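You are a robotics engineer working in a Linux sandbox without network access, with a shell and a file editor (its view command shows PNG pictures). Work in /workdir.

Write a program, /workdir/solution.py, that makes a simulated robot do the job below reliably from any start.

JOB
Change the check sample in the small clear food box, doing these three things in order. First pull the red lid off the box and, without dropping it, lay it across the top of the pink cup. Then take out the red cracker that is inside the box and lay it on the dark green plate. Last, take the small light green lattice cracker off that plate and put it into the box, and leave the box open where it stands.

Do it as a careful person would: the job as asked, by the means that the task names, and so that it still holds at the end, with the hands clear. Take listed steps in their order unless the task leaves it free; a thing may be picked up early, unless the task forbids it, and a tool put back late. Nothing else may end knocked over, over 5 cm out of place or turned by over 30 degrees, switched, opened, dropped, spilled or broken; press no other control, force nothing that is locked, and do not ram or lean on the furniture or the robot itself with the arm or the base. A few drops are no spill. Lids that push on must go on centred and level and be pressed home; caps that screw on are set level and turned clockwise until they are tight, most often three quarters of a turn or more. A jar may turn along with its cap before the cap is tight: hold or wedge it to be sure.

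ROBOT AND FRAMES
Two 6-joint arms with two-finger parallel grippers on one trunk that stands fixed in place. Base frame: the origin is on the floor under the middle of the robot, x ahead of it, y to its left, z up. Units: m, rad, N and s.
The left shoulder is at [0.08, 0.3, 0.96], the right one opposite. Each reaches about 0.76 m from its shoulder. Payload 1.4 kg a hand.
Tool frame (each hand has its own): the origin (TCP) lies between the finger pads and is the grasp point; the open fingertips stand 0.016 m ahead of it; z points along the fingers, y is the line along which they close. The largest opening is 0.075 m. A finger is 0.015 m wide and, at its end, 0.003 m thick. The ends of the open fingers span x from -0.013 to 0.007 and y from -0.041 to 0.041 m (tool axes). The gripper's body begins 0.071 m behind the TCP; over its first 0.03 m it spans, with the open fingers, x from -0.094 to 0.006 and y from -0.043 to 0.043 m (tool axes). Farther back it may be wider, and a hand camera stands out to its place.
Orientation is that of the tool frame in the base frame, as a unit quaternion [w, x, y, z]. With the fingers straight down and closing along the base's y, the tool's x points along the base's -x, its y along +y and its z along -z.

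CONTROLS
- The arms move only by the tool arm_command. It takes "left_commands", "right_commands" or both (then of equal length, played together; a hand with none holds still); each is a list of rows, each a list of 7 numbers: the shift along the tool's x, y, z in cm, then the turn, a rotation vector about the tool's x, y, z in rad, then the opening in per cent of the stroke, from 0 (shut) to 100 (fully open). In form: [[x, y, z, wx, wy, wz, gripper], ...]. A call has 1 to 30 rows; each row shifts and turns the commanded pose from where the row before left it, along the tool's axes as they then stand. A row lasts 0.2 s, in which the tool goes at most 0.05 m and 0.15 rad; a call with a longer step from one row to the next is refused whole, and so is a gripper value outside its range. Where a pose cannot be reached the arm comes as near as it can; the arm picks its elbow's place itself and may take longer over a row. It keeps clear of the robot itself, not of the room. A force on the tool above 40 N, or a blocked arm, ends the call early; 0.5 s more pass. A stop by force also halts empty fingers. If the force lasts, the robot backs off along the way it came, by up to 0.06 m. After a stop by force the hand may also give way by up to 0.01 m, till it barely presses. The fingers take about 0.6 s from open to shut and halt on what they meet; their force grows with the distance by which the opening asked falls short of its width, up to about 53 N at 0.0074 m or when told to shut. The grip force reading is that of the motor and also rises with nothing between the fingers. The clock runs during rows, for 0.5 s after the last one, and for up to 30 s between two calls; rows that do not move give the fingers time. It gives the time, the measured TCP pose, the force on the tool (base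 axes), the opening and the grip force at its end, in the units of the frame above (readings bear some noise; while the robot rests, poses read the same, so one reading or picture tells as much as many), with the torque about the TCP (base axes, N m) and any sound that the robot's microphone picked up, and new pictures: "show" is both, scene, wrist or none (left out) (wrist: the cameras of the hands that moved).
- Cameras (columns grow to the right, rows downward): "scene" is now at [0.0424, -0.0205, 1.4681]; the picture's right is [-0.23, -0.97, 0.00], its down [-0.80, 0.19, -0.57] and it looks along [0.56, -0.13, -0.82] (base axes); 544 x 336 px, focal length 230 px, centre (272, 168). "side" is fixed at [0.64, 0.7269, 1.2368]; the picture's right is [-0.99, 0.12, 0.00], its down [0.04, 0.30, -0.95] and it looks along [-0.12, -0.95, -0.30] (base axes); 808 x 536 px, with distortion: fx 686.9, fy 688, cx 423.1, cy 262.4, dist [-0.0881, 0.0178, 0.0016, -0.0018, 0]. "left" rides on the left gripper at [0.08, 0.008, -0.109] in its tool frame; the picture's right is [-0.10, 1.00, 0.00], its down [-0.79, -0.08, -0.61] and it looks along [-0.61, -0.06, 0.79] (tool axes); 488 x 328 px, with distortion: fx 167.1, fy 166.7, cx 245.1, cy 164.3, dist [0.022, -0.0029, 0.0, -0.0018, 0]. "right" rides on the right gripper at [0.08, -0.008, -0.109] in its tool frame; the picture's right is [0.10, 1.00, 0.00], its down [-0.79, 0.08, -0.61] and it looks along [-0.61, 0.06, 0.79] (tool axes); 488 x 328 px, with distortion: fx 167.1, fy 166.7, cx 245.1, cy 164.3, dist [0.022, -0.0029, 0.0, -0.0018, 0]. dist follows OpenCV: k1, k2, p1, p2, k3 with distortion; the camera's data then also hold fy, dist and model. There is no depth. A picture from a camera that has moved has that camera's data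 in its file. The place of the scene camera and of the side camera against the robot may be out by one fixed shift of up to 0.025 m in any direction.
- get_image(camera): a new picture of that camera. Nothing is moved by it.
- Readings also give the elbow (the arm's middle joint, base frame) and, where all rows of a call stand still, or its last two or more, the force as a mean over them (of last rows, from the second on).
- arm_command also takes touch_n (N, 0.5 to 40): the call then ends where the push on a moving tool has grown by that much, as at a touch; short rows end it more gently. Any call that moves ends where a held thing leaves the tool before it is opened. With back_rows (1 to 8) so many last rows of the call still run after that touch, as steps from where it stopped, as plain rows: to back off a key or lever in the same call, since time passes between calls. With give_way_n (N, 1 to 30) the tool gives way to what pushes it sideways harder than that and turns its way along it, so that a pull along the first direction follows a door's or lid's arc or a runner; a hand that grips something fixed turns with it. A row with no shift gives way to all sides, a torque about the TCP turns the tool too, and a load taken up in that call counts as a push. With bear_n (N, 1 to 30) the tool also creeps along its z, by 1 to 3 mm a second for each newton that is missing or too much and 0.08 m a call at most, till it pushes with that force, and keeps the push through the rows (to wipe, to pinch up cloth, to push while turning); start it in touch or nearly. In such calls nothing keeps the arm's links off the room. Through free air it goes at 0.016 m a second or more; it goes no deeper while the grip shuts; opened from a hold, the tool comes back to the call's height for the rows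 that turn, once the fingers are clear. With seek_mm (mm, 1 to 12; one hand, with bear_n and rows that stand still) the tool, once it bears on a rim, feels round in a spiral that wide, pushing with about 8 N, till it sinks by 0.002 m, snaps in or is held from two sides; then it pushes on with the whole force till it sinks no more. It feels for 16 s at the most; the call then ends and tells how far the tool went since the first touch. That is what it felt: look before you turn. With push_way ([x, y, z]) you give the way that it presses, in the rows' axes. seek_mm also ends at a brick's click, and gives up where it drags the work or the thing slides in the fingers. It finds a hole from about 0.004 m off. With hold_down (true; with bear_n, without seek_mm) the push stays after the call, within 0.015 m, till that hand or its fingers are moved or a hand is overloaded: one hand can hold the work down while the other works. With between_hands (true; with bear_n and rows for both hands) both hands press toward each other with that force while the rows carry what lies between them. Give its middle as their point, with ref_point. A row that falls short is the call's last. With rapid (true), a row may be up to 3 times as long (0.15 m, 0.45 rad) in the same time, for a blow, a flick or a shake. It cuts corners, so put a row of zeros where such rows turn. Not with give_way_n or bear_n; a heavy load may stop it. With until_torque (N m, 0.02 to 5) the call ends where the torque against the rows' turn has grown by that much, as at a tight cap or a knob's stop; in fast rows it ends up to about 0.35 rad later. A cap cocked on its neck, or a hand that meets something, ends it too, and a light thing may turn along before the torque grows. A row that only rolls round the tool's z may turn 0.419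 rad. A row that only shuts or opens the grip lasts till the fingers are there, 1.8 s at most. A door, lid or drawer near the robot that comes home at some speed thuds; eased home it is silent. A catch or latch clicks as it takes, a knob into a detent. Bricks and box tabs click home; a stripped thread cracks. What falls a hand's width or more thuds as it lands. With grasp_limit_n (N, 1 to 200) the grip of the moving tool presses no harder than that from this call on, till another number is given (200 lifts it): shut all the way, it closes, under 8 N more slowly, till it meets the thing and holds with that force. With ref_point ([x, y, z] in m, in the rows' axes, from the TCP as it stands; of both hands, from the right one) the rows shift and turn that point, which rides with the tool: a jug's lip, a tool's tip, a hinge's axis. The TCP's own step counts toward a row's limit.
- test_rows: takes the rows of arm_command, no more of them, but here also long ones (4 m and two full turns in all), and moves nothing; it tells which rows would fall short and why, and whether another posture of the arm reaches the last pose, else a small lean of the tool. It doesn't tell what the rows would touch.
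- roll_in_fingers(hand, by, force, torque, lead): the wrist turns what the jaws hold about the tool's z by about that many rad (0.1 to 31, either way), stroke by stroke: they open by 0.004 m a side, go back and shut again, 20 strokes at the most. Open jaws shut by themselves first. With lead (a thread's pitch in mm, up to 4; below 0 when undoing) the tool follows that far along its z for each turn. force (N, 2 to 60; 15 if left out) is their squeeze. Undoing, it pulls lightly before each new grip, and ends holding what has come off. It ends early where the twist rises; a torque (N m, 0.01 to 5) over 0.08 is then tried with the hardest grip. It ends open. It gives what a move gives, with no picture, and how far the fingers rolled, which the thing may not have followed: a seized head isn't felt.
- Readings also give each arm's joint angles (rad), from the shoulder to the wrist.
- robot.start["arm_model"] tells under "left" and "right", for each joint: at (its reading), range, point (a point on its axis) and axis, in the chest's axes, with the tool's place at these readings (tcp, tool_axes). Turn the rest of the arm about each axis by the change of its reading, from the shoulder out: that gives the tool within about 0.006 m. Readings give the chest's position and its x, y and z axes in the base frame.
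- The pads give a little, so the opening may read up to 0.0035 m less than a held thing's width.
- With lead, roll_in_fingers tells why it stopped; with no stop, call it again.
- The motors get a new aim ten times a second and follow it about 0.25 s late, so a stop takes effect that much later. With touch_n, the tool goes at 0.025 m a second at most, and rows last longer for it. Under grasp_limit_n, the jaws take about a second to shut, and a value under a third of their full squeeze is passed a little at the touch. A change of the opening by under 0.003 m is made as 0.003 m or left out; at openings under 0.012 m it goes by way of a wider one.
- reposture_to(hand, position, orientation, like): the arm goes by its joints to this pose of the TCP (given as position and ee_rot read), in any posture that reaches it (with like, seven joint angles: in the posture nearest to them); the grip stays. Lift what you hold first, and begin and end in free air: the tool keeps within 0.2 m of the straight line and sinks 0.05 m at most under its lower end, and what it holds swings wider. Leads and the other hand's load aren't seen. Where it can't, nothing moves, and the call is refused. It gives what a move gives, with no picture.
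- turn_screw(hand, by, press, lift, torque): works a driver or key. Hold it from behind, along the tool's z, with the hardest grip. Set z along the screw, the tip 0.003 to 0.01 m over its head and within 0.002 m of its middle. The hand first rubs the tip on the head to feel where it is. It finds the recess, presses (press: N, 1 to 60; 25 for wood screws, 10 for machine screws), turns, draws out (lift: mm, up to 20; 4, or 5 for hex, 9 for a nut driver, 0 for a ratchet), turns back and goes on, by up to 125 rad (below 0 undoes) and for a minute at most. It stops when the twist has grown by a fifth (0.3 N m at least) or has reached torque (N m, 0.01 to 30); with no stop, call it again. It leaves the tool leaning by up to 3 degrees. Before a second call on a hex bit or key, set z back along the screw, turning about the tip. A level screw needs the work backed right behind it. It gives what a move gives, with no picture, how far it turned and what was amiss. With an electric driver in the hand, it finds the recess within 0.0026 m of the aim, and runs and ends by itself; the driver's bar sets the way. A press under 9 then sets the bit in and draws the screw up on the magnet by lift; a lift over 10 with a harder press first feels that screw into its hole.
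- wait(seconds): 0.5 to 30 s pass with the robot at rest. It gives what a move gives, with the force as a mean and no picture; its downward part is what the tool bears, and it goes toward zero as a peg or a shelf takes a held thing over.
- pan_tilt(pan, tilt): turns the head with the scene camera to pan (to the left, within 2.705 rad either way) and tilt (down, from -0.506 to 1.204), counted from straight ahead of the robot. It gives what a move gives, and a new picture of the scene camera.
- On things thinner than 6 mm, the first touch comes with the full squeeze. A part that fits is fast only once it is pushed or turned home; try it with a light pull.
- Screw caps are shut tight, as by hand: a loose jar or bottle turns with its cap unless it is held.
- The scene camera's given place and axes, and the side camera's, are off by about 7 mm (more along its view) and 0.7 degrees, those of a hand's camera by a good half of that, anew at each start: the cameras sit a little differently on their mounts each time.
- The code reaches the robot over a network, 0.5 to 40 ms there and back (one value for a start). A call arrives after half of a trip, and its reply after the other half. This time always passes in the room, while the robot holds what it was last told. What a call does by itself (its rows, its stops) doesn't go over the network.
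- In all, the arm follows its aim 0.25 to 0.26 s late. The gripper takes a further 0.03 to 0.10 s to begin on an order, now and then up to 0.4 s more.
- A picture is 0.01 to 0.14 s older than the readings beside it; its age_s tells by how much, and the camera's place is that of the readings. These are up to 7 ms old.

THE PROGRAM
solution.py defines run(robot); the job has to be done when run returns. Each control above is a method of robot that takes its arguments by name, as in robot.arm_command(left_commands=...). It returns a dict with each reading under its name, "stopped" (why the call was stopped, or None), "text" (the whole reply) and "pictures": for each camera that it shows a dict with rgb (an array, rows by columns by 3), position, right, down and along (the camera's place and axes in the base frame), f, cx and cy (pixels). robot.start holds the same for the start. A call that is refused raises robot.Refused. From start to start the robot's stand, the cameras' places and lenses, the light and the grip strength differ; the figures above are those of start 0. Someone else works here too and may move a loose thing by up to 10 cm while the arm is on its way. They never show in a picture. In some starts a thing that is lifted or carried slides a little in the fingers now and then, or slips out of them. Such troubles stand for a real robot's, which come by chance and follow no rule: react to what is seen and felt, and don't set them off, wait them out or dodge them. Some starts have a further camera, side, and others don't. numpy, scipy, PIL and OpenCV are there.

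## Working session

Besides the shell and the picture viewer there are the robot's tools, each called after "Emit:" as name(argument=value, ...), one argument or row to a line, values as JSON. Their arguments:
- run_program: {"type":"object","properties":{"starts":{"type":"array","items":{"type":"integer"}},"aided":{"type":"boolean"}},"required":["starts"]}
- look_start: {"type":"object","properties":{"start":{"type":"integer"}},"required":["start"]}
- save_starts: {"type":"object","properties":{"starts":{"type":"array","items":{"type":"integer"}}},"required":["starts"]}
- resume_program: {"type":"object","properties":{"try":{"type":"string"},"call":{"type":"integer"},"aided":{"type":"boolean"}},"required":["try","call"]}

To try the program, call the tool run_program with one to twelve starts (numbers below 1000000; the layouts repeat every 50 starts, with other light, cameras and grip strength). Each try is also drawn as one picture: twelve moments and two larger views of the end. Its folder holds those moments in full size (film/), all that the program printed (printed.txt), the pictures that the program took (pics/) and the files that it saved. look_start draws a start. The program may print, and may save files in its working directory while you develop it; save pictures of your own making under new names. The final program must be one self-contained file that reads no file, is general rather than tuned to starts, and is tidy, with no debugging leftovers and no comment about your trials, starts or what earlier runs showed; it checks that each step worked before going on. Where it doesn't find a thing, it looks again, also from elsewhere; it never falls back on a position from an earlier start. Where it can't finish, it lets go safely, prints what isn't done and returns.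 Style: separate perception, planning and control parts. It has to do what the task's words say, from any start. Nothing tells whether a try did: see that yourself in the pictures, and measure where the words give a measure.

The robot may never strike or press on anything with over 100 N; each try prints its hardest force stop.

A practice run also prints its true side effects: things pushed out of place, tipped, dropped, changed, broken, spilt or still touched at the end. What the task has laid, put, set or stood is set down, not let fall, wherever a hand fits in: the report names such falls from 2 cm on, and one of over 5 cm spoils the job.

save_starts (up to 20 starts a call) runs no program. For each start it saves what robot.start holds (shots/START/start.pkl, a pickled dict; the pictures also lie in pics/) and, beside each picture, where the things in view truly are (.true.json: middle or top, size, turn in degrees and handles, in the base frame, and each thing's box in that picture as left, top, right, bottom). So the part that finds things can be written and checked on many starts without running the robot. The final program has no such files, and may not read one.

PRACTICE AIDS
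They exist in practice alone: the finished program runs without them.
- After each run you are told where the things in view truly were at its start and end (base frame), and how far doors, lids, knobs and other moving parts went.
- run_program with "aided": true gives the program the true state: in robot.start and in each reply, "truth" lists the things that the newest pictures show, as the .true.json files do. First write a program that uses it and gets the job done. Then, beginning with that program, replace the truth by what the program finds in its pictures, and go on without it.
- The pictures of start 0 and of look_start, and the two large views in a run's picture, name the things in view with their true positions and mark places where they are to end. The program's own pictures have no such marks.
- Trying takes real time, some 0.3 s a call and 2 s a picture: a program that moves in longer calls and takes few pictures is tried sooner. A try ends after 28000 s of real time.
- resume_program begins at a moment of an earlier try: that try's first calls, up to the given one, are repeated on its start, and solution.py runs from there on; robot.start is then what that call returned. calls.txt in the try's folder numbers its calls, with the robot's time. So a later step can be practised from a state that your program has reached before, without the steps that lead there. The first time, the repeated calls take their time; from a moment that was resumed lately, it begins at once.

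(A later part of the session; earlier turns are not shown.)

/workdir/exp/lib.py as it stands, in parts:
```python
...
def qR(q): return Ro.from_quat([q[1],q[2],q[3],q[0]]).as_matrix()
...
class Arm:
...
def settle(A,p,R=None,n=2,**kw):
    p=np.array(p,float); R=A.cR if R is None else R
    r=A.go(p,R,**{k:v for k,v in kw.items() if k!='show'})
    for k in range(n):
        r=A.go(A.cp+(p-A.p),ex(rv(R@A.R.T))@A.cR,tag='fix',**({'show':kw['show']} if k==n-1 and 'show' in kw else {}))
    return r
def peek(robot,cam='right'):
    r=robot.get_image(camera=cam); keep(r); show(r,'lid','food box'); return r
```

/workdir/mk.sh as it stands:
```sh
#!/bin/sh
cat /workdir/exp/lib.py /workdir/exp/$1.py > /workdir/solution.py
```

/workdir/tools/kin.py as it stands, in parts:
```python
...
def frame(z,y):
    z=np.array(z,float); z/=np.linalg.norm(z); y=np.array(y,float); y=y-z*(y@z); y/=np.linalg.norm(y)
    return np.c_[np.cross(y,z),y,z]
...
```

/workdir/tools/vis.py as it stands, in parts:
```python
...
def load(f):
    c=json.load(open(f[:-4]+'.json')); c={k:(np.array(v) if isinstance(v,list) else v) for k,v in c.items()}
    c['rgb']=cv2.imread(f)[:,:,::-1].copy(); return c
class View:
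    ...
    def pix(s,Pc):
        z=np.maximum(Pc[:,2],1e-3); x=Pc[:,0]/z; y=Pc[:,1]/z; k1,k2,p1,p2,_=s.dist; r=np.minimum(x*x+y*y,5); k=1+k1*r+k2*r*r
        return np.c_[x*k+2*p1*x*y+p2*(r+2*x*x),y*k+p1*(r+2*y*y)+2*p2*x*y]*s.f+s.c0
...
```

```bash
cd /workdir && cat tools/kin.py && cat tools/vis.py && cat tools/pose.py && cat tools/mont.py
```

```text
import numpy as np,pickle
from scipy.spatial.transform import Rotation as Ro
from scipy.optimize import least_squares
S=pickle.load(open('/workdir/shots/0/start.pkl','rb'))
AM=S['arm_model']
def fk(h,q,full=False):
    m=AM[h]; R=np.eye(3); t=np.zeros(3); pts=[]
    for k in range(7):
        a=np.array(m['axis'][k]); p=np.array(m['point'][k])
        pts.append(R@p+t+[0,0,0.96])
        if not a.any(): continue
        Q=Ro.from_rotvec(a/np.linalg.norm(a)*(q[k]-m['at'][k])).as_matrix()
        t=t+R@(p-Q@p); R=R@Q
    out=R@np.array(m['tcp'])+t+[0,0,0.96], R@np.array(m['tool_axes']).T
    return out+(pts,) if full else out
def ik(h,p,R,q0=None):
    m=AM[h]; idx=[0,1,3,4,5,6]; rg=np.array(m['range'])[idx]
    def ex(x):
        q=np.zeros(7); q[idx]=x; return q
    def f(x):
        a,b=fk(h,ex(x)); return np.r_[a-p,0.2*Ro.from_matrix(b@R.T).as_rotvec()]
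    x0=np.array(m['at'] if q0 is None else q0)[idx]
    r=least_squares(f,np.clip(x0,rg[:,0]+1e-3,rg[:,1]-1e-3),bounds=(rg[:,0],rg[:,1]))
    return ex(r.x),np.linalg.norm(r.fun),np.minimum(r.x-rg[:,0],rg[:,1]-r.x).min()
def frame(z,y):
    z=np.array(z,float); z/=np.linalg.norm(z); y=np.array(y,float); y=y-z*(y@z); y/=np.linalg.norm(y)
    return np.c_[np.cross(y,z),y,z]
IDX=[0,1,3,4,5,6]
def jac(h,q):
    p,R=fk(h,q); J=np.zeros((6,6))
    for c,k in enumerate(IDX):
        d=np.array(q,float); d[k]+=1e-5; a,b=fk(h,d)
        J[:,c]=np.r_[a-p,Ro.from_matrix(b@R.T).as_rotvec()]/1e-5
    return J
def qR(q): return Ro.from_quat([q[1],q[2],q[3],q[0]]).as_matrix()
import numpy as np, cv2, json
from scipy.spatial.transform import Rotation as Ro
from scipy.optimize import least_squares
from scipy.ndimage import map_coordinates
def ex(w): return Ro.from_rotvec(w).as_matrix()
def load(f):
    c=json.load(open(f[:-4]+'.json')); c={k:(np.array(v) if isinstance(v,list) else v) for k,v in c.items()}
    c['rgb']=cv2.imread(f)[:,:,::-1].copy(); return c
class View:
    def __init__(s,c):
        s.c=c; s.rgb=c['rgb'].astype(np.float32); s.t=np.array(c['position'],float)
        u,_,v=np.linalg.svd(np.c_[c['right'],c['down'],c['along']]); s.R=u@v
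        s.f=np.array([c['f'],c.get('fy',c['f'])]); s.c0=np.array([c['cx'],c['cy']])-0.5; s.dist=np.array(c.get('dist',np.zeros(5)),float)
        sm=cv2.GaussianBlur(s.rgb,(0,0),0.7)+4
        a=np.log(sm[...,0]/sm[...,1]); b=np.log(sm[...,2]/sm[...,1]); s.val=sm.max(2)
        t=a+0.8*b; ok=(abs(t)<0.3)&(s.val>40)&(s.val<240)
        t=t-np.median(t[ok]); s.t_=t; s.b=b
        s.mask={'red':(t>0.5)&(a-1.8*b>0.85),'pink':(t>0.28)&(a-1.8*b<0.8),'green':(t<-0.55)}
    def pix(s,Pc):
        z=np.maximum(Pc[:,2],1e-3); x=Pc[:,0]/z; y=Pc[:,1]/z; k1,k2,p1,p2,_=s.dist; r=np.minimum(x*x+y*y,5); k=1+k1*r+k2*r*r
        return np.c_[x*k+2*p1*x*y+p2*(r+2*x*x),y*k+p1*(r+2*y*y)+2*p2*x*y]*s.f+s.c0
def rrect(L,W,r,z,n=3):
    P=[]
    for k,(sx,sy) in enumerate([(1,1),(-1,1),(-1,-1),(1,-1)]):
        for a in np.linspace(0,np.pi/2,n+1)+k*np.pi/2: P.append([sx*(L/2-r)+r*np.cos(a),sy*(W/2-r)+r*np.sin(a),z])
    return np.array(P)
def lid_parts(p):
    L,W,H,r,c,fw,ft,fz0,fz1=p
    body=np.vstack([rrect(L,W,r,-H/2),rrect(L,W,r,H/2-c),rrect(L-2*c,W-2*c,r-c,H/2)])
    fl=[np.array([[s*x,y,z] for x in (L/2-0.0005,L/2+ft) for y in (-fw/2,fw/2) for z in (fz0,fz1)]) for s in (1,-1)]
    return [body]+fl
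def ring(r,z,n=32):
    a=np.arange(n)*2*np.pi/n; return np.c_[r*np.cos(a),r*np.sin(a),np.full(n,z)]
def outline(v,parts,gap=4):
    """parts in camera axes -> (part,i,j,f), pixel, normal"""
    hulls=[]
    for P in parts:
        z=np.maximum(P[:,2],1e-3); n=(P[:,:2]/z[:,None]*100).astype(np.float32); h=cv2.convexHull(n,returnPoints=False).ravel(); hulls.append((h,n[h]))
    out=[]; off=0
    for k,P in enumerate(parts):
        h=hulls[k][0]; px=v.pix(P); carry=gap/2
        for i,j in zip(h,np.roll(h,-1)):
            if min(P[i,2],P[j,2])<0.02: continue
            ln=np.linalg.norm(px[j]-px[i]); 
            while carry<ln:
                f=carry/ln; f=f*P[i,2]/(f*P[i,2]+(1-f)*P[j,2]); carry+=gap
                Q=P[i]*(1-f)+P[j]*f; n=(float(Q[0]/Q[2]*100),float(Q[1]/Q[2]*100))
                if all(m==k or cv2.pointPolygonTest(hulls[m][1],n,True)<-100/v.f[0] for m in range(len(parts))): out.append((off+i,off+j,f))
            carry-=ln
        off+=len(P)
    if not out: return None
    o=np.array(out); i,j,f=o[:,0].astype(int),o[:,1].astype(int),o[:,2:]
    A=np.vstack(parts); Q=A[i]*(1-f)+A[j]*f; px=v.pix(Q); d=v.pix(Q+1e-3*(A[j]-A[i]))-px; d/=np.linalg.norm(d,axis=1)[:,None]
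    return i,j,f,px,np.c_[d[:,1],-d[:,0]]
def edges(v,colour,px,nrm,reach):
    s=np.arange(-reach-3,reach+3.1,0.5); X=px[:,None,:]+s[None,:,None]*nrm[:,None,:]; H,W=v.val.shape
    inside=(X[...,0]>1)&(X[...,0]<W-2)&(X[...,1]>1)&(X[...,1]<H-2)
    co=[X[...,1],X[...,0]]
    m=map_coordinates(v.mask[colour].astype(np.float32),co,order=1)>0.5
    rgb=np.stack([map_coordinates(v.rgb[...,k],co,order=1) for k in range(3)],-1)
    res=np.full(len(px),np.nan)
    for n in range(len(px)):
        ks=[k for k in np.flatnonzero(m[n,:-1]&~m[n,1:]) if 5<=k<len(s)-7 and m[n,k-3:k+1].all() and not m[n,k+1:k+6].any() and inside[n,k-5] and inside[n,k+6]]
        if not ks: continue
        k=min(ks,key=lambda k:abs(s[k])); a=rgb[n,k-5:k-2].mean(0); b=rgb[n,k+4:k+7].mean(0)
        if b.max()<62 and b.max()-b.min()<22: continue
        t=(rgb[n,k-4:k+6]-b)@(a-b)/((a-b)@(a-b)+1e-6)
        res[n]=s[k-4]-0.25+0.5*np.clip(t,0,1).sum()
    return res
def draw(v,px,res,nrm,sc=3):
    im=cv2.resize(v.rgb[...,::-1].astype(np.uint8),None,fx=sc,fy=sc,interpolation=cv2.INTER_CUBIC)
    for p,r,n in zip(px,res,nrm):
        cv2.circle(im,tuple(int(x) for x in (p+.5)*sc),1,(255,255,0) if np.isfinite(r) else (255,0,0),-1)
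    return im
import sys; sys.path.insert(0,'/workdir/tools')
from vis import *
np.set_printoptions(precision=4,suppress=True,linewidth=200)
LID=lid_parts([0.165,0.097,0.016,0.025,0.001,0.054,0.002,-0.018,0.005])
CUP=[np.vstack([ring(.0363,.1),ring(.028,.002)])]
PLATE=[np.vstack([ring(.0997,.02,48),ring(.05,0)])]
def fit(v,objs,e=None,reaches=(25,15,8,4,3)):
    e=np.zeros(6) if e is None else e
    cam=lambda e,P:(P-v.t-e[:3])@(ex(e[3:])@v.R)
    for reach in reaches:
        obs=[]; dr=[]
        for col,parts in objs:
            o=outline(v,[cam(e,P) for P in parts],3)
            if o is None: continue
            i,j,f,px,n=o; r=edges(v,col,px,n,reach); ok=np.isfinite(r); A=np.vstack(parts)
            obs.append(((A[i]*(1-f)+A[j]*f)[ok],(px+r[:,None]*n)[ok],n[ok])); dr.append((px,r,n))
        P,q,n=[np.vstack(a) for a in zip(*obs)]
        F=lambda e:np.r_[((v.pix(cam(e,P))-q)*n).sum(1),e/[.012,.012,.012,.06,.06,.06]*.5]
        e=least_squares(F,e,loss='cauchy',f_scale=max(0.5,reach/6),x_scale=0.01).x
    return e,np.median(abs(F(e)[:-6])),len(P),[np.concatenate(a) for a in zip(*dr)]
def scene(lid,yaw=0,b0=None):
    b0=np.array(lid[:2] if b0 is None else b0)
    return [('red',[P@ex([0,0,np.radians(yaw)]).T+[lid[0],lid[1],0.8595] for P in LID]),('pink',[CUP[0]+[*(b0+[.16,-.08]),.8]]),('green',[PLATE[0]+[*(b0+[.01,-.21]),.8]])]
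if __name__=='__main__':
    ims=[]
    for f,lid,yaw in [('runs/009_start6/pics/015_left.png',(.5,.03),0),('runs/009_start6/pics/014_right.png',(.5,.03),0),('runs/010_start6/pics/022_right.png',(.5,.03),0),('runs/006_start6/pics/010_right.png',(.5,.03),0),('shots/6/pics/000_left.png',(.5,.03),0),('shots/6/pics/000_right.png',(.5,.03),0)]:
        v=View(load(f)); e,m,n,d=fit(v,scene(lid,yaw,(.5,.03)))
        s=1 if 'left' in f else -1
        ax=np.array([[-0.1*s,1,0],[-.79,-.08*s,-.61],[-.61,-.06*s,.79]]); tcp=-ax@[.08,.008*s,-.109]
        print(f,'cam shift',e[:3]*1e3,'rot',np.degrees(e[3:]),'tcp shift',(e[:3]+ex(e[3:])@v.R@tcp-v.R@tcp)*1e3,round(m,2),n)
        ims.append(draw(v,*d,1.2))
    cv2.imwrite('view/a.png',np.vstack([np.hstack(ims[:3]),np.hstack(ims[3:])]))
import sys,cv2,numpy as np
# mont out cols cellwidth files[:x,y,w,h]
out=sys.argv[1]; cols=int(sys.argv[2]); W=int(sys.argv[3]); fs=sys.argv[4:]
ims=[]
for f in fs:
    n,*c=f.split(':'); i=cv2.imread(n)
    if c:
        x,y,w,h=map(int,c[0].split(',')); i=i[y:y+h,x:x+w]
    s=W/i.shape[1]
    i=cv2.resize(i,(W,int(i.shape[0]*s)),interpolation=cv2.INTER_CUBIC if s>1 else cv2.INTER_AREA)
    cv2.putText(i,n.replace('pics/','')[-30:-4],(3,12),0,0.4,(0,255,255),1)
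    ims.append(i)
h=max(i.shape[0] for i in ims)
rows=(len(ims)+cols-1)//cols
M=np.zeros((rows*h,cols*W,3),np.uint8)
for k,i in enumerate(ims): M[k//cols*h:k//cols*h+i.shape[0],k%cols*W:k%cols*W+W]=i
cv2.imwrite(out,M)
```

```bash
cd /workdir && for i in 3 4 5 11; do echo "== e$i"; cat exp/e$i.py; done; cat runs/007_start6/calls.txt | cut -c1-150; ls runs/007_start6/pics runs/007_start6/film; cat shots/6/pics/000_scene.true.json | head -c 3000
```

```text
== e3
def run(robot):
    L=Arm(robot,'left'); Rr=Arm(robot,'right')
    L.g=50
    L.go(L.cp+[0,0,0.008]); peek(robot)
    for k in range(3):
        L.go(L.cp+[0,-0.006,0]); peek(robot)
    L.go(g=0,hold=3,show='wrist'); peek(robot)
    for k in range(3):
        L.go(L.cp+[0,0,0.012]); peek(robot)
    peek(robot,'left');peek(robot,'side')
== e4
def run(robot):
    L=Arm(robot,'left'); Rr=Arm(robot,'right')
    L.g=0
    Rr.go(Rr.cp+[0,0,0.06],g=0)
    settle(Rr,[0.44,0.015,0.90],n=1)
    Rr.go([0.44,0.015,0.86],step=0.005); peek(robot)
    Rr.go(Rr.cp+[0,0,-0.03],step=0.005); peek(robot)
    Rr.go(Rr.cp+[0,0,-0.02],step=0.005); peek(robot)
    for k in range(5):
        L.go(L.cp+[0,0,0.015],step=0.005); print(L.r['right_contact_force']); peek(robot,'left')
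    peek(robot,'side')
== e5
def run(robot):
    L=Arm(robot,'left'); Rr=Arm(robot,'right')
    b=np.array(thing(robot.start,'lid')[0]['centre'])
    S=frame((0.2,-1,-.2),(0,0,-1))
    L.go(b+[0,0.2,0.05],frame((0,-1,-1),(0,0,-1)),g=50)
    r=settle(L,b+[-0.02,0.13,0.01],S,tag='side',show='wrist')
    O=frame((1,0,-1),(0,1,0))
    Rr.go([0.30,-0.15,0.93],O)
    O=frame((1,0,-.2),(0,1,0))
    Rr.go([b[0]-0.15,b[1],0.90],O)
    r=settle(Rr,[b[0]-0.14,b[1],0.835],O,show='wrist')
    r=settle(Rr,[b[0]-0.11,b[1],0.83],O,show='wrist')
    peek(robot,'left'); peek(robot,'side')
== e11
def run(robot):
    L=Arm(robot,'left'); Rr=Arm(robot,'right')
    O=ex([0.03,0,-0.035])@frame((1,0,-.12),(0,1,0))
    settle(Rr,[0.40,0.0345,0.824],O,n=1); peek(robot)
    for k in range(4):
        Rr.go(Rr.cp+[0.010,0,0],step=0.003); peek(robot,'right' if k<2 else 'left')
    for n in (3,12,30):
        Rr.go(g=0,hold=3,grasp_limit_n=n); peek(robot,'left')
    peek(robot,'side')
1 1.9 s arm_command
2 4.1 s arm_command
3 5.2 s arm_command
4 7.1 s arm_command
5 8.8 s arm_command
6 9.5 s arm_command
7 10.2 s arm_command
8 10.2 s get_image
9 10.9 s arm_command
10 11.7 s arm_command
11 12.4 s arm_command
12 12.4 s get_image
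13 12.4 s get_image
14 13.1 s arm_command
15 13.1 s get_image
16 13.8 s arm_command
17 13.8 s get_image
18 14.5 s arm_command
19 14.5 s get_image
20 15.3 s arm_command
21 15.3 s get_image
22 16.8 s arm_command
23 16.8 s get_image
24 17.5 s arm_command
25 17.5 s get_image
26 18.2 s arm_command
27 18.2 s get_image
28 18.9 s arm_command
29 18.9 s get_image
30 19.0 s get_image
31 19.0 s get_image
runs/007_start6/film:
00_0s.png
01_0s.png
02_5s.png
03_5s.png
04_5s.png
05_10s.png
06_10s.png
07_15s.png
08_15s.png
09_15s.png
10_19s.png
11_19s.png

runs/007_start6/pics:
016_side.json
016_side.png
018_right.json
018_right.png
020_right.json
020_right.png
022_right.json
022_right.png
025_right.json
025_right.png
026_left.json
026_left.png
027_right.json
027_right.png
029_right.json
029_right.png
031_right.json
031_right.png
033_right.json
033_right.png
034_left.json
034_left.png
035_side.json
035_side.png
{"time_s": 0.0, "things": [{"name": "food box", "centre": [0.5, 0.03, 0.83], "size": [0.162, 0.09, 0.061], "yaw": 0.0, "tilt": 0, "foot_top_z": [0.8, 0.861], "box": [252, 154, 272, 160]}, {"name": "cracker", "centre": [0.5, 0.03, 0.812], "size": [0.031, 0.031, 0.016], "yaw": -90.0, "tilt": 0, "foot_top_z": [0.804, 0.82]}, {"name": "side plate", "centre": [0.51, -0.18, 0.81], "size": [0.2, 0.197, 0.02], "yaw": -90.0, "tilt": 0, "foot_top_z": [0.8, 0.82], "box": [290, 117, 342, 158]}, {"name": "cracker", "centre": [0.51, -0.18, 0.814], "size": [0.028, 0.028, 0.016], "yaw": -90.0, "tilt": 0, "foot_top_z": [0.806, 0.823], "box": [312, 134, 320, 140]}, {"name": "marker pen", "centre": [0.63, -0.351, 0.808], "size": [0.017, 0.017, 0.12], "yaw": -90.0, "tilt": 90, "foot_top_z": [0.798, 0.819]}, {"name": "lid", "centre": [0.5, 0.03, 0.859], "size": [0.17, 0.098, 0.017], "yaw": 0.0, "tilt":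 0, "foot_top_z": [0.851, 0.868], "box": [247, 115, 275, 157]}, {"name": "marker cap", "centre": [0.682, -0.351, 0.809], "size": [0.018, 0.018, 0.046], "yaw": -90.0, "tilt": 90, "foot_top_z": [0.797, 0.82], "box": [346, 99, 352, 108]}, {"name": "top right chest drawer", "centre": [0.554, -0.194, 0.644], "handles": [[0.383, -0.194, 0.671]], "moves": "slides", "axis": [-1.0, 0.0, 0.0], "now": 0.0, "shut_open": [0.0, 0.343], "box": [271, 165, 369, 189]}, {"name": "top left chest drawer", "centre": [0.554, 0.194, 0.644], "handles": [[0.383, 0.194, 0.671]], "moves": "slides", "axis": [-1.0, 0.0, 0.0], "now": 0.0, "shut_open": [0.0, 0.343], "box": [169, 170, 271, 194]}, {"name": "dial", "centre": [0.71, -0.3, 0.848], "moves": "turns", "axis": [0.0, 0.0, -1.0], "pivot": [0.71, -0.3, 0.839], "now": 0.0, "shut_open": [0.0, 355.0], "box": [330, 86, 346, 100]}, {"name": "kitchen timer", "centre": [0.71, -0.3, 0.817], "size": [0.062, 0.062, 0.034], "yaw": -90.0, "tilt": 0, "foot_top_z": [0.8, 0.834], "box": [328, 95, 344, 106]}, {"name": "plastic cup", "centre": [0.66, -0.05, 0.85], "size": [0.074, 0.072, 0.1], "yaw": -90.0, "tilt": 0, "foot_top_z": [0.8, 0.9], "box": [270, 87, 290, 117]}, {"name": "tumbler", "centre": [0.78, 0.33, 0.846], "size": [0.08, 0.078, 0.092], "yaw": -90.0, "tilt": 0, "foot_top_z": [0.8, 0.892], "box": [175, 72, 201, 102]}, {"name": "dish cloth", "centre": [0.582, 0.638, 0.801], "corners": [[0.686, 0.74, 0.802], [0.478, 0.747, 0.801], [0.472, 0.54, 0.801], [0.681, 0.533, 0.801]], "top_z": 0.802, "own_corners": [[0.478, 0.747, 0.801], [0.472, 0.54, 0.801], [0.681, 0.533, 0.801], [0.686, 0.74, 0.802]], "lies_open": 1.0, "box": [107, 114, 141, 157]}]}
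```

View /workdir/start0/pics/000_side.png

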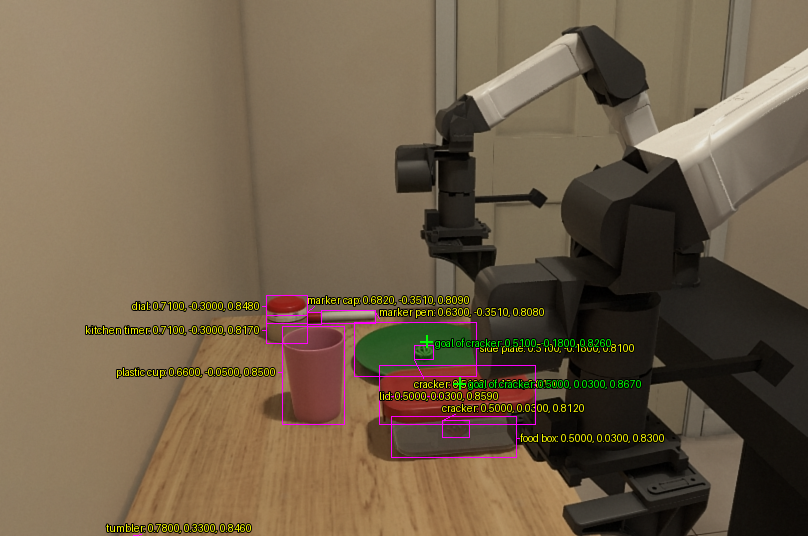

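```bash
cd /workdir && python3 tools/mont.py view/a.png 2 730 runs/007_start6/pics/018_right.png runs/007_start6/pics/027_right.png runs/007_start6/pics/033_right.png runs/007_start6/pics/034_left.png; cat runs/007_start6/printed.txt | cut -c1-250 | head -60
```

```text
[1] left  t=13.1 cmd [0.5301 0.1052 0.867 ] got [0.5299 0.1051 0.8593] d(mm) [-0.2 -0.1 -7.7] rot [-0.   0.2  0. ] F [ 4.5 -0.1 -2.4] w 0.038 gf 0.1 stop None
      lid [0.5, 0.03, 0.859] yaw 0.0 tilt 0 [0.851, 0.868]
      food box [0.5, 0.03, 0.83] yaw 0.0 tilt 0 [0.8, 0.861]
[3] left  t=13.8 cmd [0.5301 0.0992 0.867 ] got [0.53   0.1005 0.86  ] d(mm) [-0.1  1.3 -7. ] rot [0.1 0.7 0.1] F [ 3.6  1.4 -1.8] w 0.038 gf 0.1 stop None
      lid [0.5, 0.026, 0.859] yaw -2.0 tilt 0 [0.851, 0.868]
      food box [0.5, 0.026, 0.83] yaw -2.0 tilt 0 [0.8, 0.861]
[5] left  t=14.5 cmd [0.5301 0.0932 0.867 ] got [0.5285 0.0936 0.8604] d(mm) [-1.6  0.4 -6.6] rot [ 0.1  0.7 -0.3] F [-0.6  0.7 -0.1] w 0.038 gf 0.0 stop None
      lid [0.499, 0.023, 0.859] yaw -3.0 tilt 0 [0.851, 0.868]
      food box [0.499, 0.023, 0.83] yaw -3.0 tilt 0 [0.8, 0.861]
[7] left  t=15.3 cmd [0.5301 0.0872 0.867 ] got [0.5278 0.0866 0.8622] d(mm) [-2.3 -0.6 -4.8] rot [-0.1  0.5 -0.6] F [0.3 0.8 0.5] w 0.038 gf 0.0 stop None
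      lid [0.499, 0.023, 0.859] yaw -3.0 tilt 0 [0.851, 0.868]
      food box [0.499, 0.023, 0.83] yaw -3.0 tilt 0 [0.8, 0.861]
[9] left  t=16.8 cmd [0.5301 0.0872 0.867 ] got [0.5288 0.0857 0.8721] d(mm) [-1.3 -1.5  5.1] rot [-0.7  0.3 -0.8] F [-1.   0.6  1.8] w 0.0163 gf 56.9 stop None
      lid [0.5, 0.024, 0.861] yaw -3.0 tilt 2 [0.85, 0.872]
      food box [0.5, 0.025, 0.832] yaw -3.0 tilt 2 [0.799, 0.864]
[11] left  t=17.5 cmd [0.5301 0.0872 0.879 ] got [0.5281 0.0859 0.876 ] d(mm) [-2.  -1.3 -3. ] rot [-0.5  1.2 -0.6] F [ 4.9 -1.4 -2.5] w 0.0159 gf 57.1 stop None
      lid [0.499, 0.023, 0.862] yaw -2.0 tilt 5 [0.85, 0.874]
      food box [0.499, 0.026, 0.833] yaw -2.0 tilt 5 [0.799, 0.867]
[13] left  t=18.2 cmd [0.5301 0.0872 0.891 ] got [0.528  0.0858 0.8809] d(mm) [ -2.1  -1.4 -10.1] rot [-0.1  1.3 -0.5] F [ 5.3 -0.6 -2.8] w 0.0158 gf 57.6 stop None
      lid [0.499, 0.023, 0.864] yaw -2.0 tilt 8 [0.849, 0.879]
      food box [0.499, 0.027, 0.835] yaw -2.0 tilt 8 [0.799, 0.871]
[15] left  t=18.9 cmd [0.5301 0.0872 0.903 ] got [0.5282 0.0859 0.8883] d(mm) [ -1.9  -1.3 -14.7] rot [0.6 1.4 0.1] F [ 8.1  0.5 -5.1] w 0.0158 gf 57.1 stop None
      lid [0.499, 0.023, 0.87] yaw -2.0 tilt 9 [0.854, 0.886]
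      food box [0.499, 0.028, 0.841] yaw -2.0 tilt 9 [0.804, 0.878]
      lid [0.499, 0.023, 0.87] yaw -2.0 tilt 9 [0.854, 0.886]
      food box [0.499, 0.028, 0.841] yaw -2.0 tilt 9 [0.804, 0.878]
      lid [0.499, 0.023, 0.87] yaw -2.0 tilt 9 [0.854, 0.886]
      food box [0.499, 0.028, 0.841] yaw -2.0 tilt 9 [0.804, 0.878]
```

View /workdir/view/a.png

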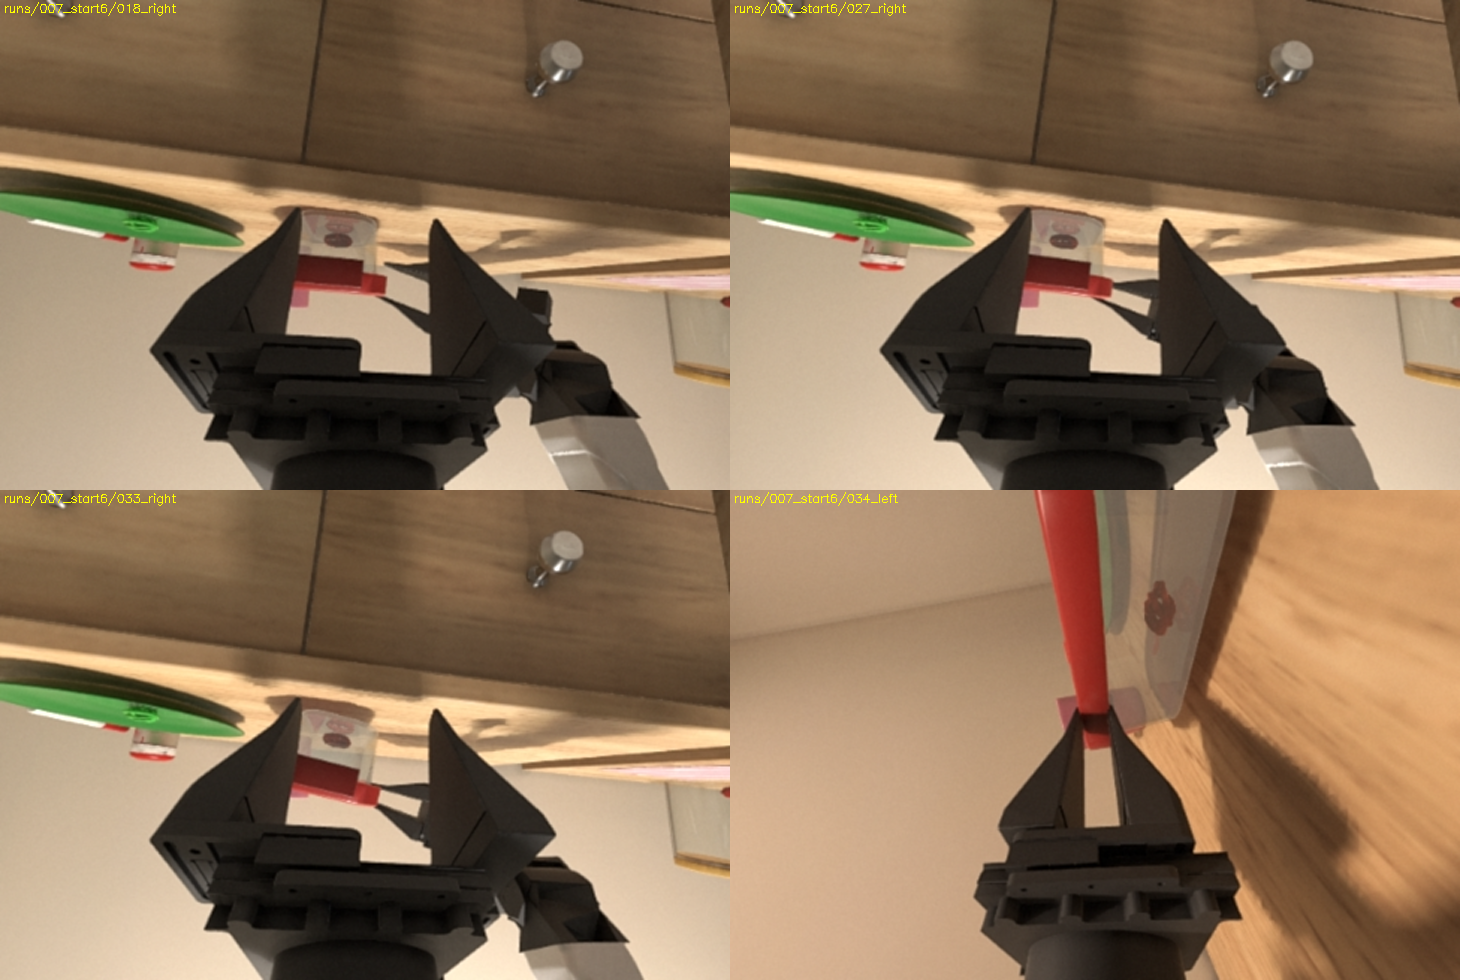

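```bash
cd /workdir && cat > exp/e12.py <<'E'
def run(robot):
    L=Arm(robot,'left')
    c=robot.start['pictures']['side']; a=np.array(c['along']); rt=np.array(c['right']); p=np.array(c['position'])+0.40*a
    P=p-0.07*rt+[0,0,0]
    for tag,R,g,pp in [('prof',frame(-rt,-a),0,P),('top',frame(-rt,np.array(c['down'])),15,P),('top',frame(-rt,np.array(c['down'])),100,P),('front',frame(-a+0*rt,-np.array(c['down'])),15,p-0.08*a+0.04*rt)]:
        try:
            settle(L,pp,R,n=1,g=g,tag=tag); peek(robot,'side'); peek(robot,'left')
        except robot.Refused as e: print(e)
E
./mk.sh e12; python3 -c "
import pickle,numpy as np
S=pickle.load(open('shots/0/start.pkl','rb'))
for k,v in S['arm_model']['left'].items(): print(k,v)"
```

```text
at [-0.00628, 0.46635, 0.0, 1.62543, 1.0458, 1.55998, -0.00506]
range [[-2.58309, 3.01942], [-1.53589, 2.05949], [0.0, 0.0], [0.03491, 3.05433], [-1.53589, 1.53589], [0.03491, 3.10669], [-2.05949, 2.05949]]
point [[0.06, 0.3, -0.0409], [0.08, 0.3001, 0.0], [0.08, 0.3001, 0.0], [0.1987, 0.3009, 0.2358], [0.441, 0.3024, 0.1659], [0.4808, 0.3027, 0.0921], [0.4415, 0.302, 0.0566]]
axis [[0.0, 0.0, -1.0], [-0.0063, 1.0, 0.0], [0.0, 0.0, 0.0], [-0.0063, 1.0, 0.0], [-0.0063, 1.0, 0.0], [1.0, 0.0063, 0.004], [-0.0041, 0.0108, 0.9999]]
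slides [False, False, False, False, False, False, False]
tcp [0.398, 0.3006, -0.0746]
tool_axes [[-1.0, -0.0012, -0.0041], [-0.0012, 0.9999, -0.0108], [0.0041, -0.0108, -0.9999]]
```

Emit:
run_program(
  starts=[0],
)

```text
start 0: the program ran to its end; ended at 13 s after 16 calls; force stops 0; side effects: none; picture: runs/016_start0/film.png
truly, at the start (base frame, m): food box middle [0.5, 0.03, 0.83], turned 0.0 degrees; cracker middle [0.5, 0.03, 0.812], turned -90.0 degrees; side plate middle [0.51, -0.18, 0.81], turned -90.0 degrees; cracker middle [0.51, -0.18, 0.814], turned -90.0 degrees; marker pen middle [0.63, -0.351, 0.808], turned -90.0 degrees; lid middle [0.5, 0.03, 0.859], turned 0.0 degrees; marker cap middle [0.682, -0.351, 0.809], turned -90.0 degrees; top left chest drawer middle [0.554, 0.194, 0.644], slid to 0.0 (shut 0.0, open 0.343); top right chest drawer middle [0.554, -0.194, 0.644], slid to 0.0 (shut 0.0, open 0.343); dial middle [0.71, -0.3, 0.848], turned to 0.0 degrees (shut 0.0, open 355.0); kitchen timer middle [0.71, -0.3, 0.817], turned -90.0 degrees; plastic cup middle [0.66, -0.05, 0.85], turned -90.0 degrees; tumbler middle [0.78, 0.33, 0.846], turned -90.0 degrees; dish cloth middle [0.582, 0.638, 0.801], its own corners [[0.478, 0.747, 0.801], [0.472, 0.54, 0.801], [0.681, 0.533, 0.801], [0.686, 0.74, 0.802]], 100% lying open
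truly, at the end (base frame, m): food box middle [0.5, 0.03, 0.83], turned 0.0 degrees; cracker middle [0.5, 0.03, 0.812], turned -90.0 degrees; side plate middle [0.51, -0.18, 0.81], turned -90.0 degrees; cracker middle [0.51, -0.18, 0.814], turned -90.0 degrees; marker pen middle [0.63, -0.351, 0.808], turned -90.0 degrees; marker cap middle [0.682, -0.351, 0.809], turned -90.0 degrees; top right chest drawer middle [0.554, -0.194, 0.644], slid to 0.0 (shut 0.0, open 0.343); dial middle [0.71, -0.3, 0.848], turned to 0.0 degrees (shut 0.0, open 355.0); kitchen timer middle [0.71, -0.3, 0.817], turned -90.0 degrees; tumbler middle [0.78, 0.33, 0.846], turned -90.0 degrees; lid middle [0.5, 0.03, 0.859], turned 0.0 degrees; plastic cup middle [0.66, -0.05, 0.85], turned -90.0 degrees; dish cloth middle [0.582, 0.638, 0.801], its own corners [[0.478, 0.747, 0.801], [0.472, 0.54, 0.801], [0.681, 0.533, 0.801], [0.686, 0.74, 0.802]], 100% lying open
truly, parts that move: top left chest drawer slides from 0 (shut) to 343 (open) mm: 0 at the start, 0 to 0 on the way, 0 at the end; top right chest drawer slides from 0 (shut) to 343 (open) mm: 0 at the start, 0 to 0 on the way, 0 at the end; dial turns from 0 (shut) to 355 (open) degrees: 0 at the start, 0 to 0 on the way, 0 at the end
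[1] left prof t=3.5 cmd [0.6618 0.3393 1.1178] got [0.6588 0.3376 1.1185] d(mm) [-3.  -1.7  0.7] rot [-0.1  0.4  0.1] F [-9.4 -0.8 -2.7] w 0.0 gf 41.3 stop None
[2] left fix t=4.2 cmd [0.6648 0.341  1.117 ] got [0.6619 0.3391 1.1156] d(mm) [-2.9 -1.9 -1.4] rot [-0.   0.8  0.2] F [-4.2 -1.8 -0.9] w 0.0 gf 41.0 stop None
[5] left top t=7.6 cmd [0.6618 0.3393 1.1178] got [0.6609 0.3379 1.125 ] d(mm) [-0.9 -1.4  7.2] rot [ 0.4 -0.4  0. ] F [-1.5 -1.1  1.4] w 0.0109 gf 0.2 stop None
[6] left fix t=8.3 cmd [0.6627 0.3407 1.1105] got [0.6624 0.3391 1.1178] d(mm) [-0.3 -1.6  7.3] rot [ 0.3 -0.7  0. ] F [0.8 0.  2. ] w 0.0109 gf 0.0 stop None
[9] left top t=9.5 cmd [0.6618 0.3393 1.1178] got [0.6622 0.3383 1.116 ] d(mm) [ 0.4 -1.  -1.8] rot [ 0.   0.2 -0. ] F [-0.9  0.1 -1.1] w 0.0749 gf 0.1 stop None
[10] left fix t=10.3 cmd [0.6614 0.3403 1.1195] got [0.6624 0.3388 1.1167] d(mm) [ 1.  -1.5 -2.8] rot [ 0.1  0.2 -0.1] F [-5.3 -0.4 -0.8] w 0.0749 gf 0.1 stop None
[13] left front t=12.4 cmd [0.5622 0.4288 1.1416] got [0.6366 0.3611 1.1241] d(mm) [ 74.4 -67.7 -17.5] rot [106.7  80.4  33.3] F [-5.1 -0.8  1.5] w 0.0109 gf 0.1 stop None
[14] left fix t=13.1 cmd [0.4878 0.4965 1.159 ] got [0.6373 0.3594 1.1233] d(mm) [ 149.5 -137.1  -35.7] rot [-65.8 -49.6 -20.2] F [-4.4 -2.   1.2] w 0.0109 gf 0.1 stop None
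```

```bash
cd /workdir && ls runs/016_start0/pics; cat > /tmp/g.py <<'E'
import sys,pickle; sys.path.insert(0,'tools')
from vis import *; from kin import qR
L=pickle.load(open('runs/016_start0/log.pkl','rb'))
import glob
ims=[]
for f,k,plane in zip(sorted(glob.glob('runs/016_start0/pics/*side.png'))[-4:],[1,5,9],['xz','yz','yz']):
    v=View(load(f)); r=L[k]; p=np.array(r['left_position']); R=qR(r['left_ee_rot'])
    im=np.clip((v.rgb[...,::-1]/255)**0.55*255,0,255).astype(np.uint8).copy()
    im=cv2.resize(im,None,fx=1.5,fy=1.5)
    for a in np.arange(-.1,.101,.02):
        for z in np.arange(-.24,.021,.02):
            P=np.array([a,0,z]) if plane=='xz' else np.array([-0.02,a,z])
            px=v.pix(((p+R@P-v.t)@v.R)[None])[0]*1.5
            cv2.circle(im,(int(px[0]),int(px[1])),2,(0,255,255) if abs(a)+abs(z)>1e-6 else (0,0,255),-1)
    ims.append(im[150:650,250:1200])
cv2.imwrite('view/a.png',np.vstack(ims))
E
python3 /tmp/g.py
```

```text
000_left.json
000_left.png
000_right.json
000_right.png
000_scene.json
000_scene.png
000_side.json
000_side.png
003_side.json
003_side.png
004_left.json
004_left.png
008_side.json
008_side.png
009_left.json
009_left.png
012_side.json
012_side.png
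013_left.json
013_left.png
017_side.json
017_side.png
018_left.json
018_left.png
```

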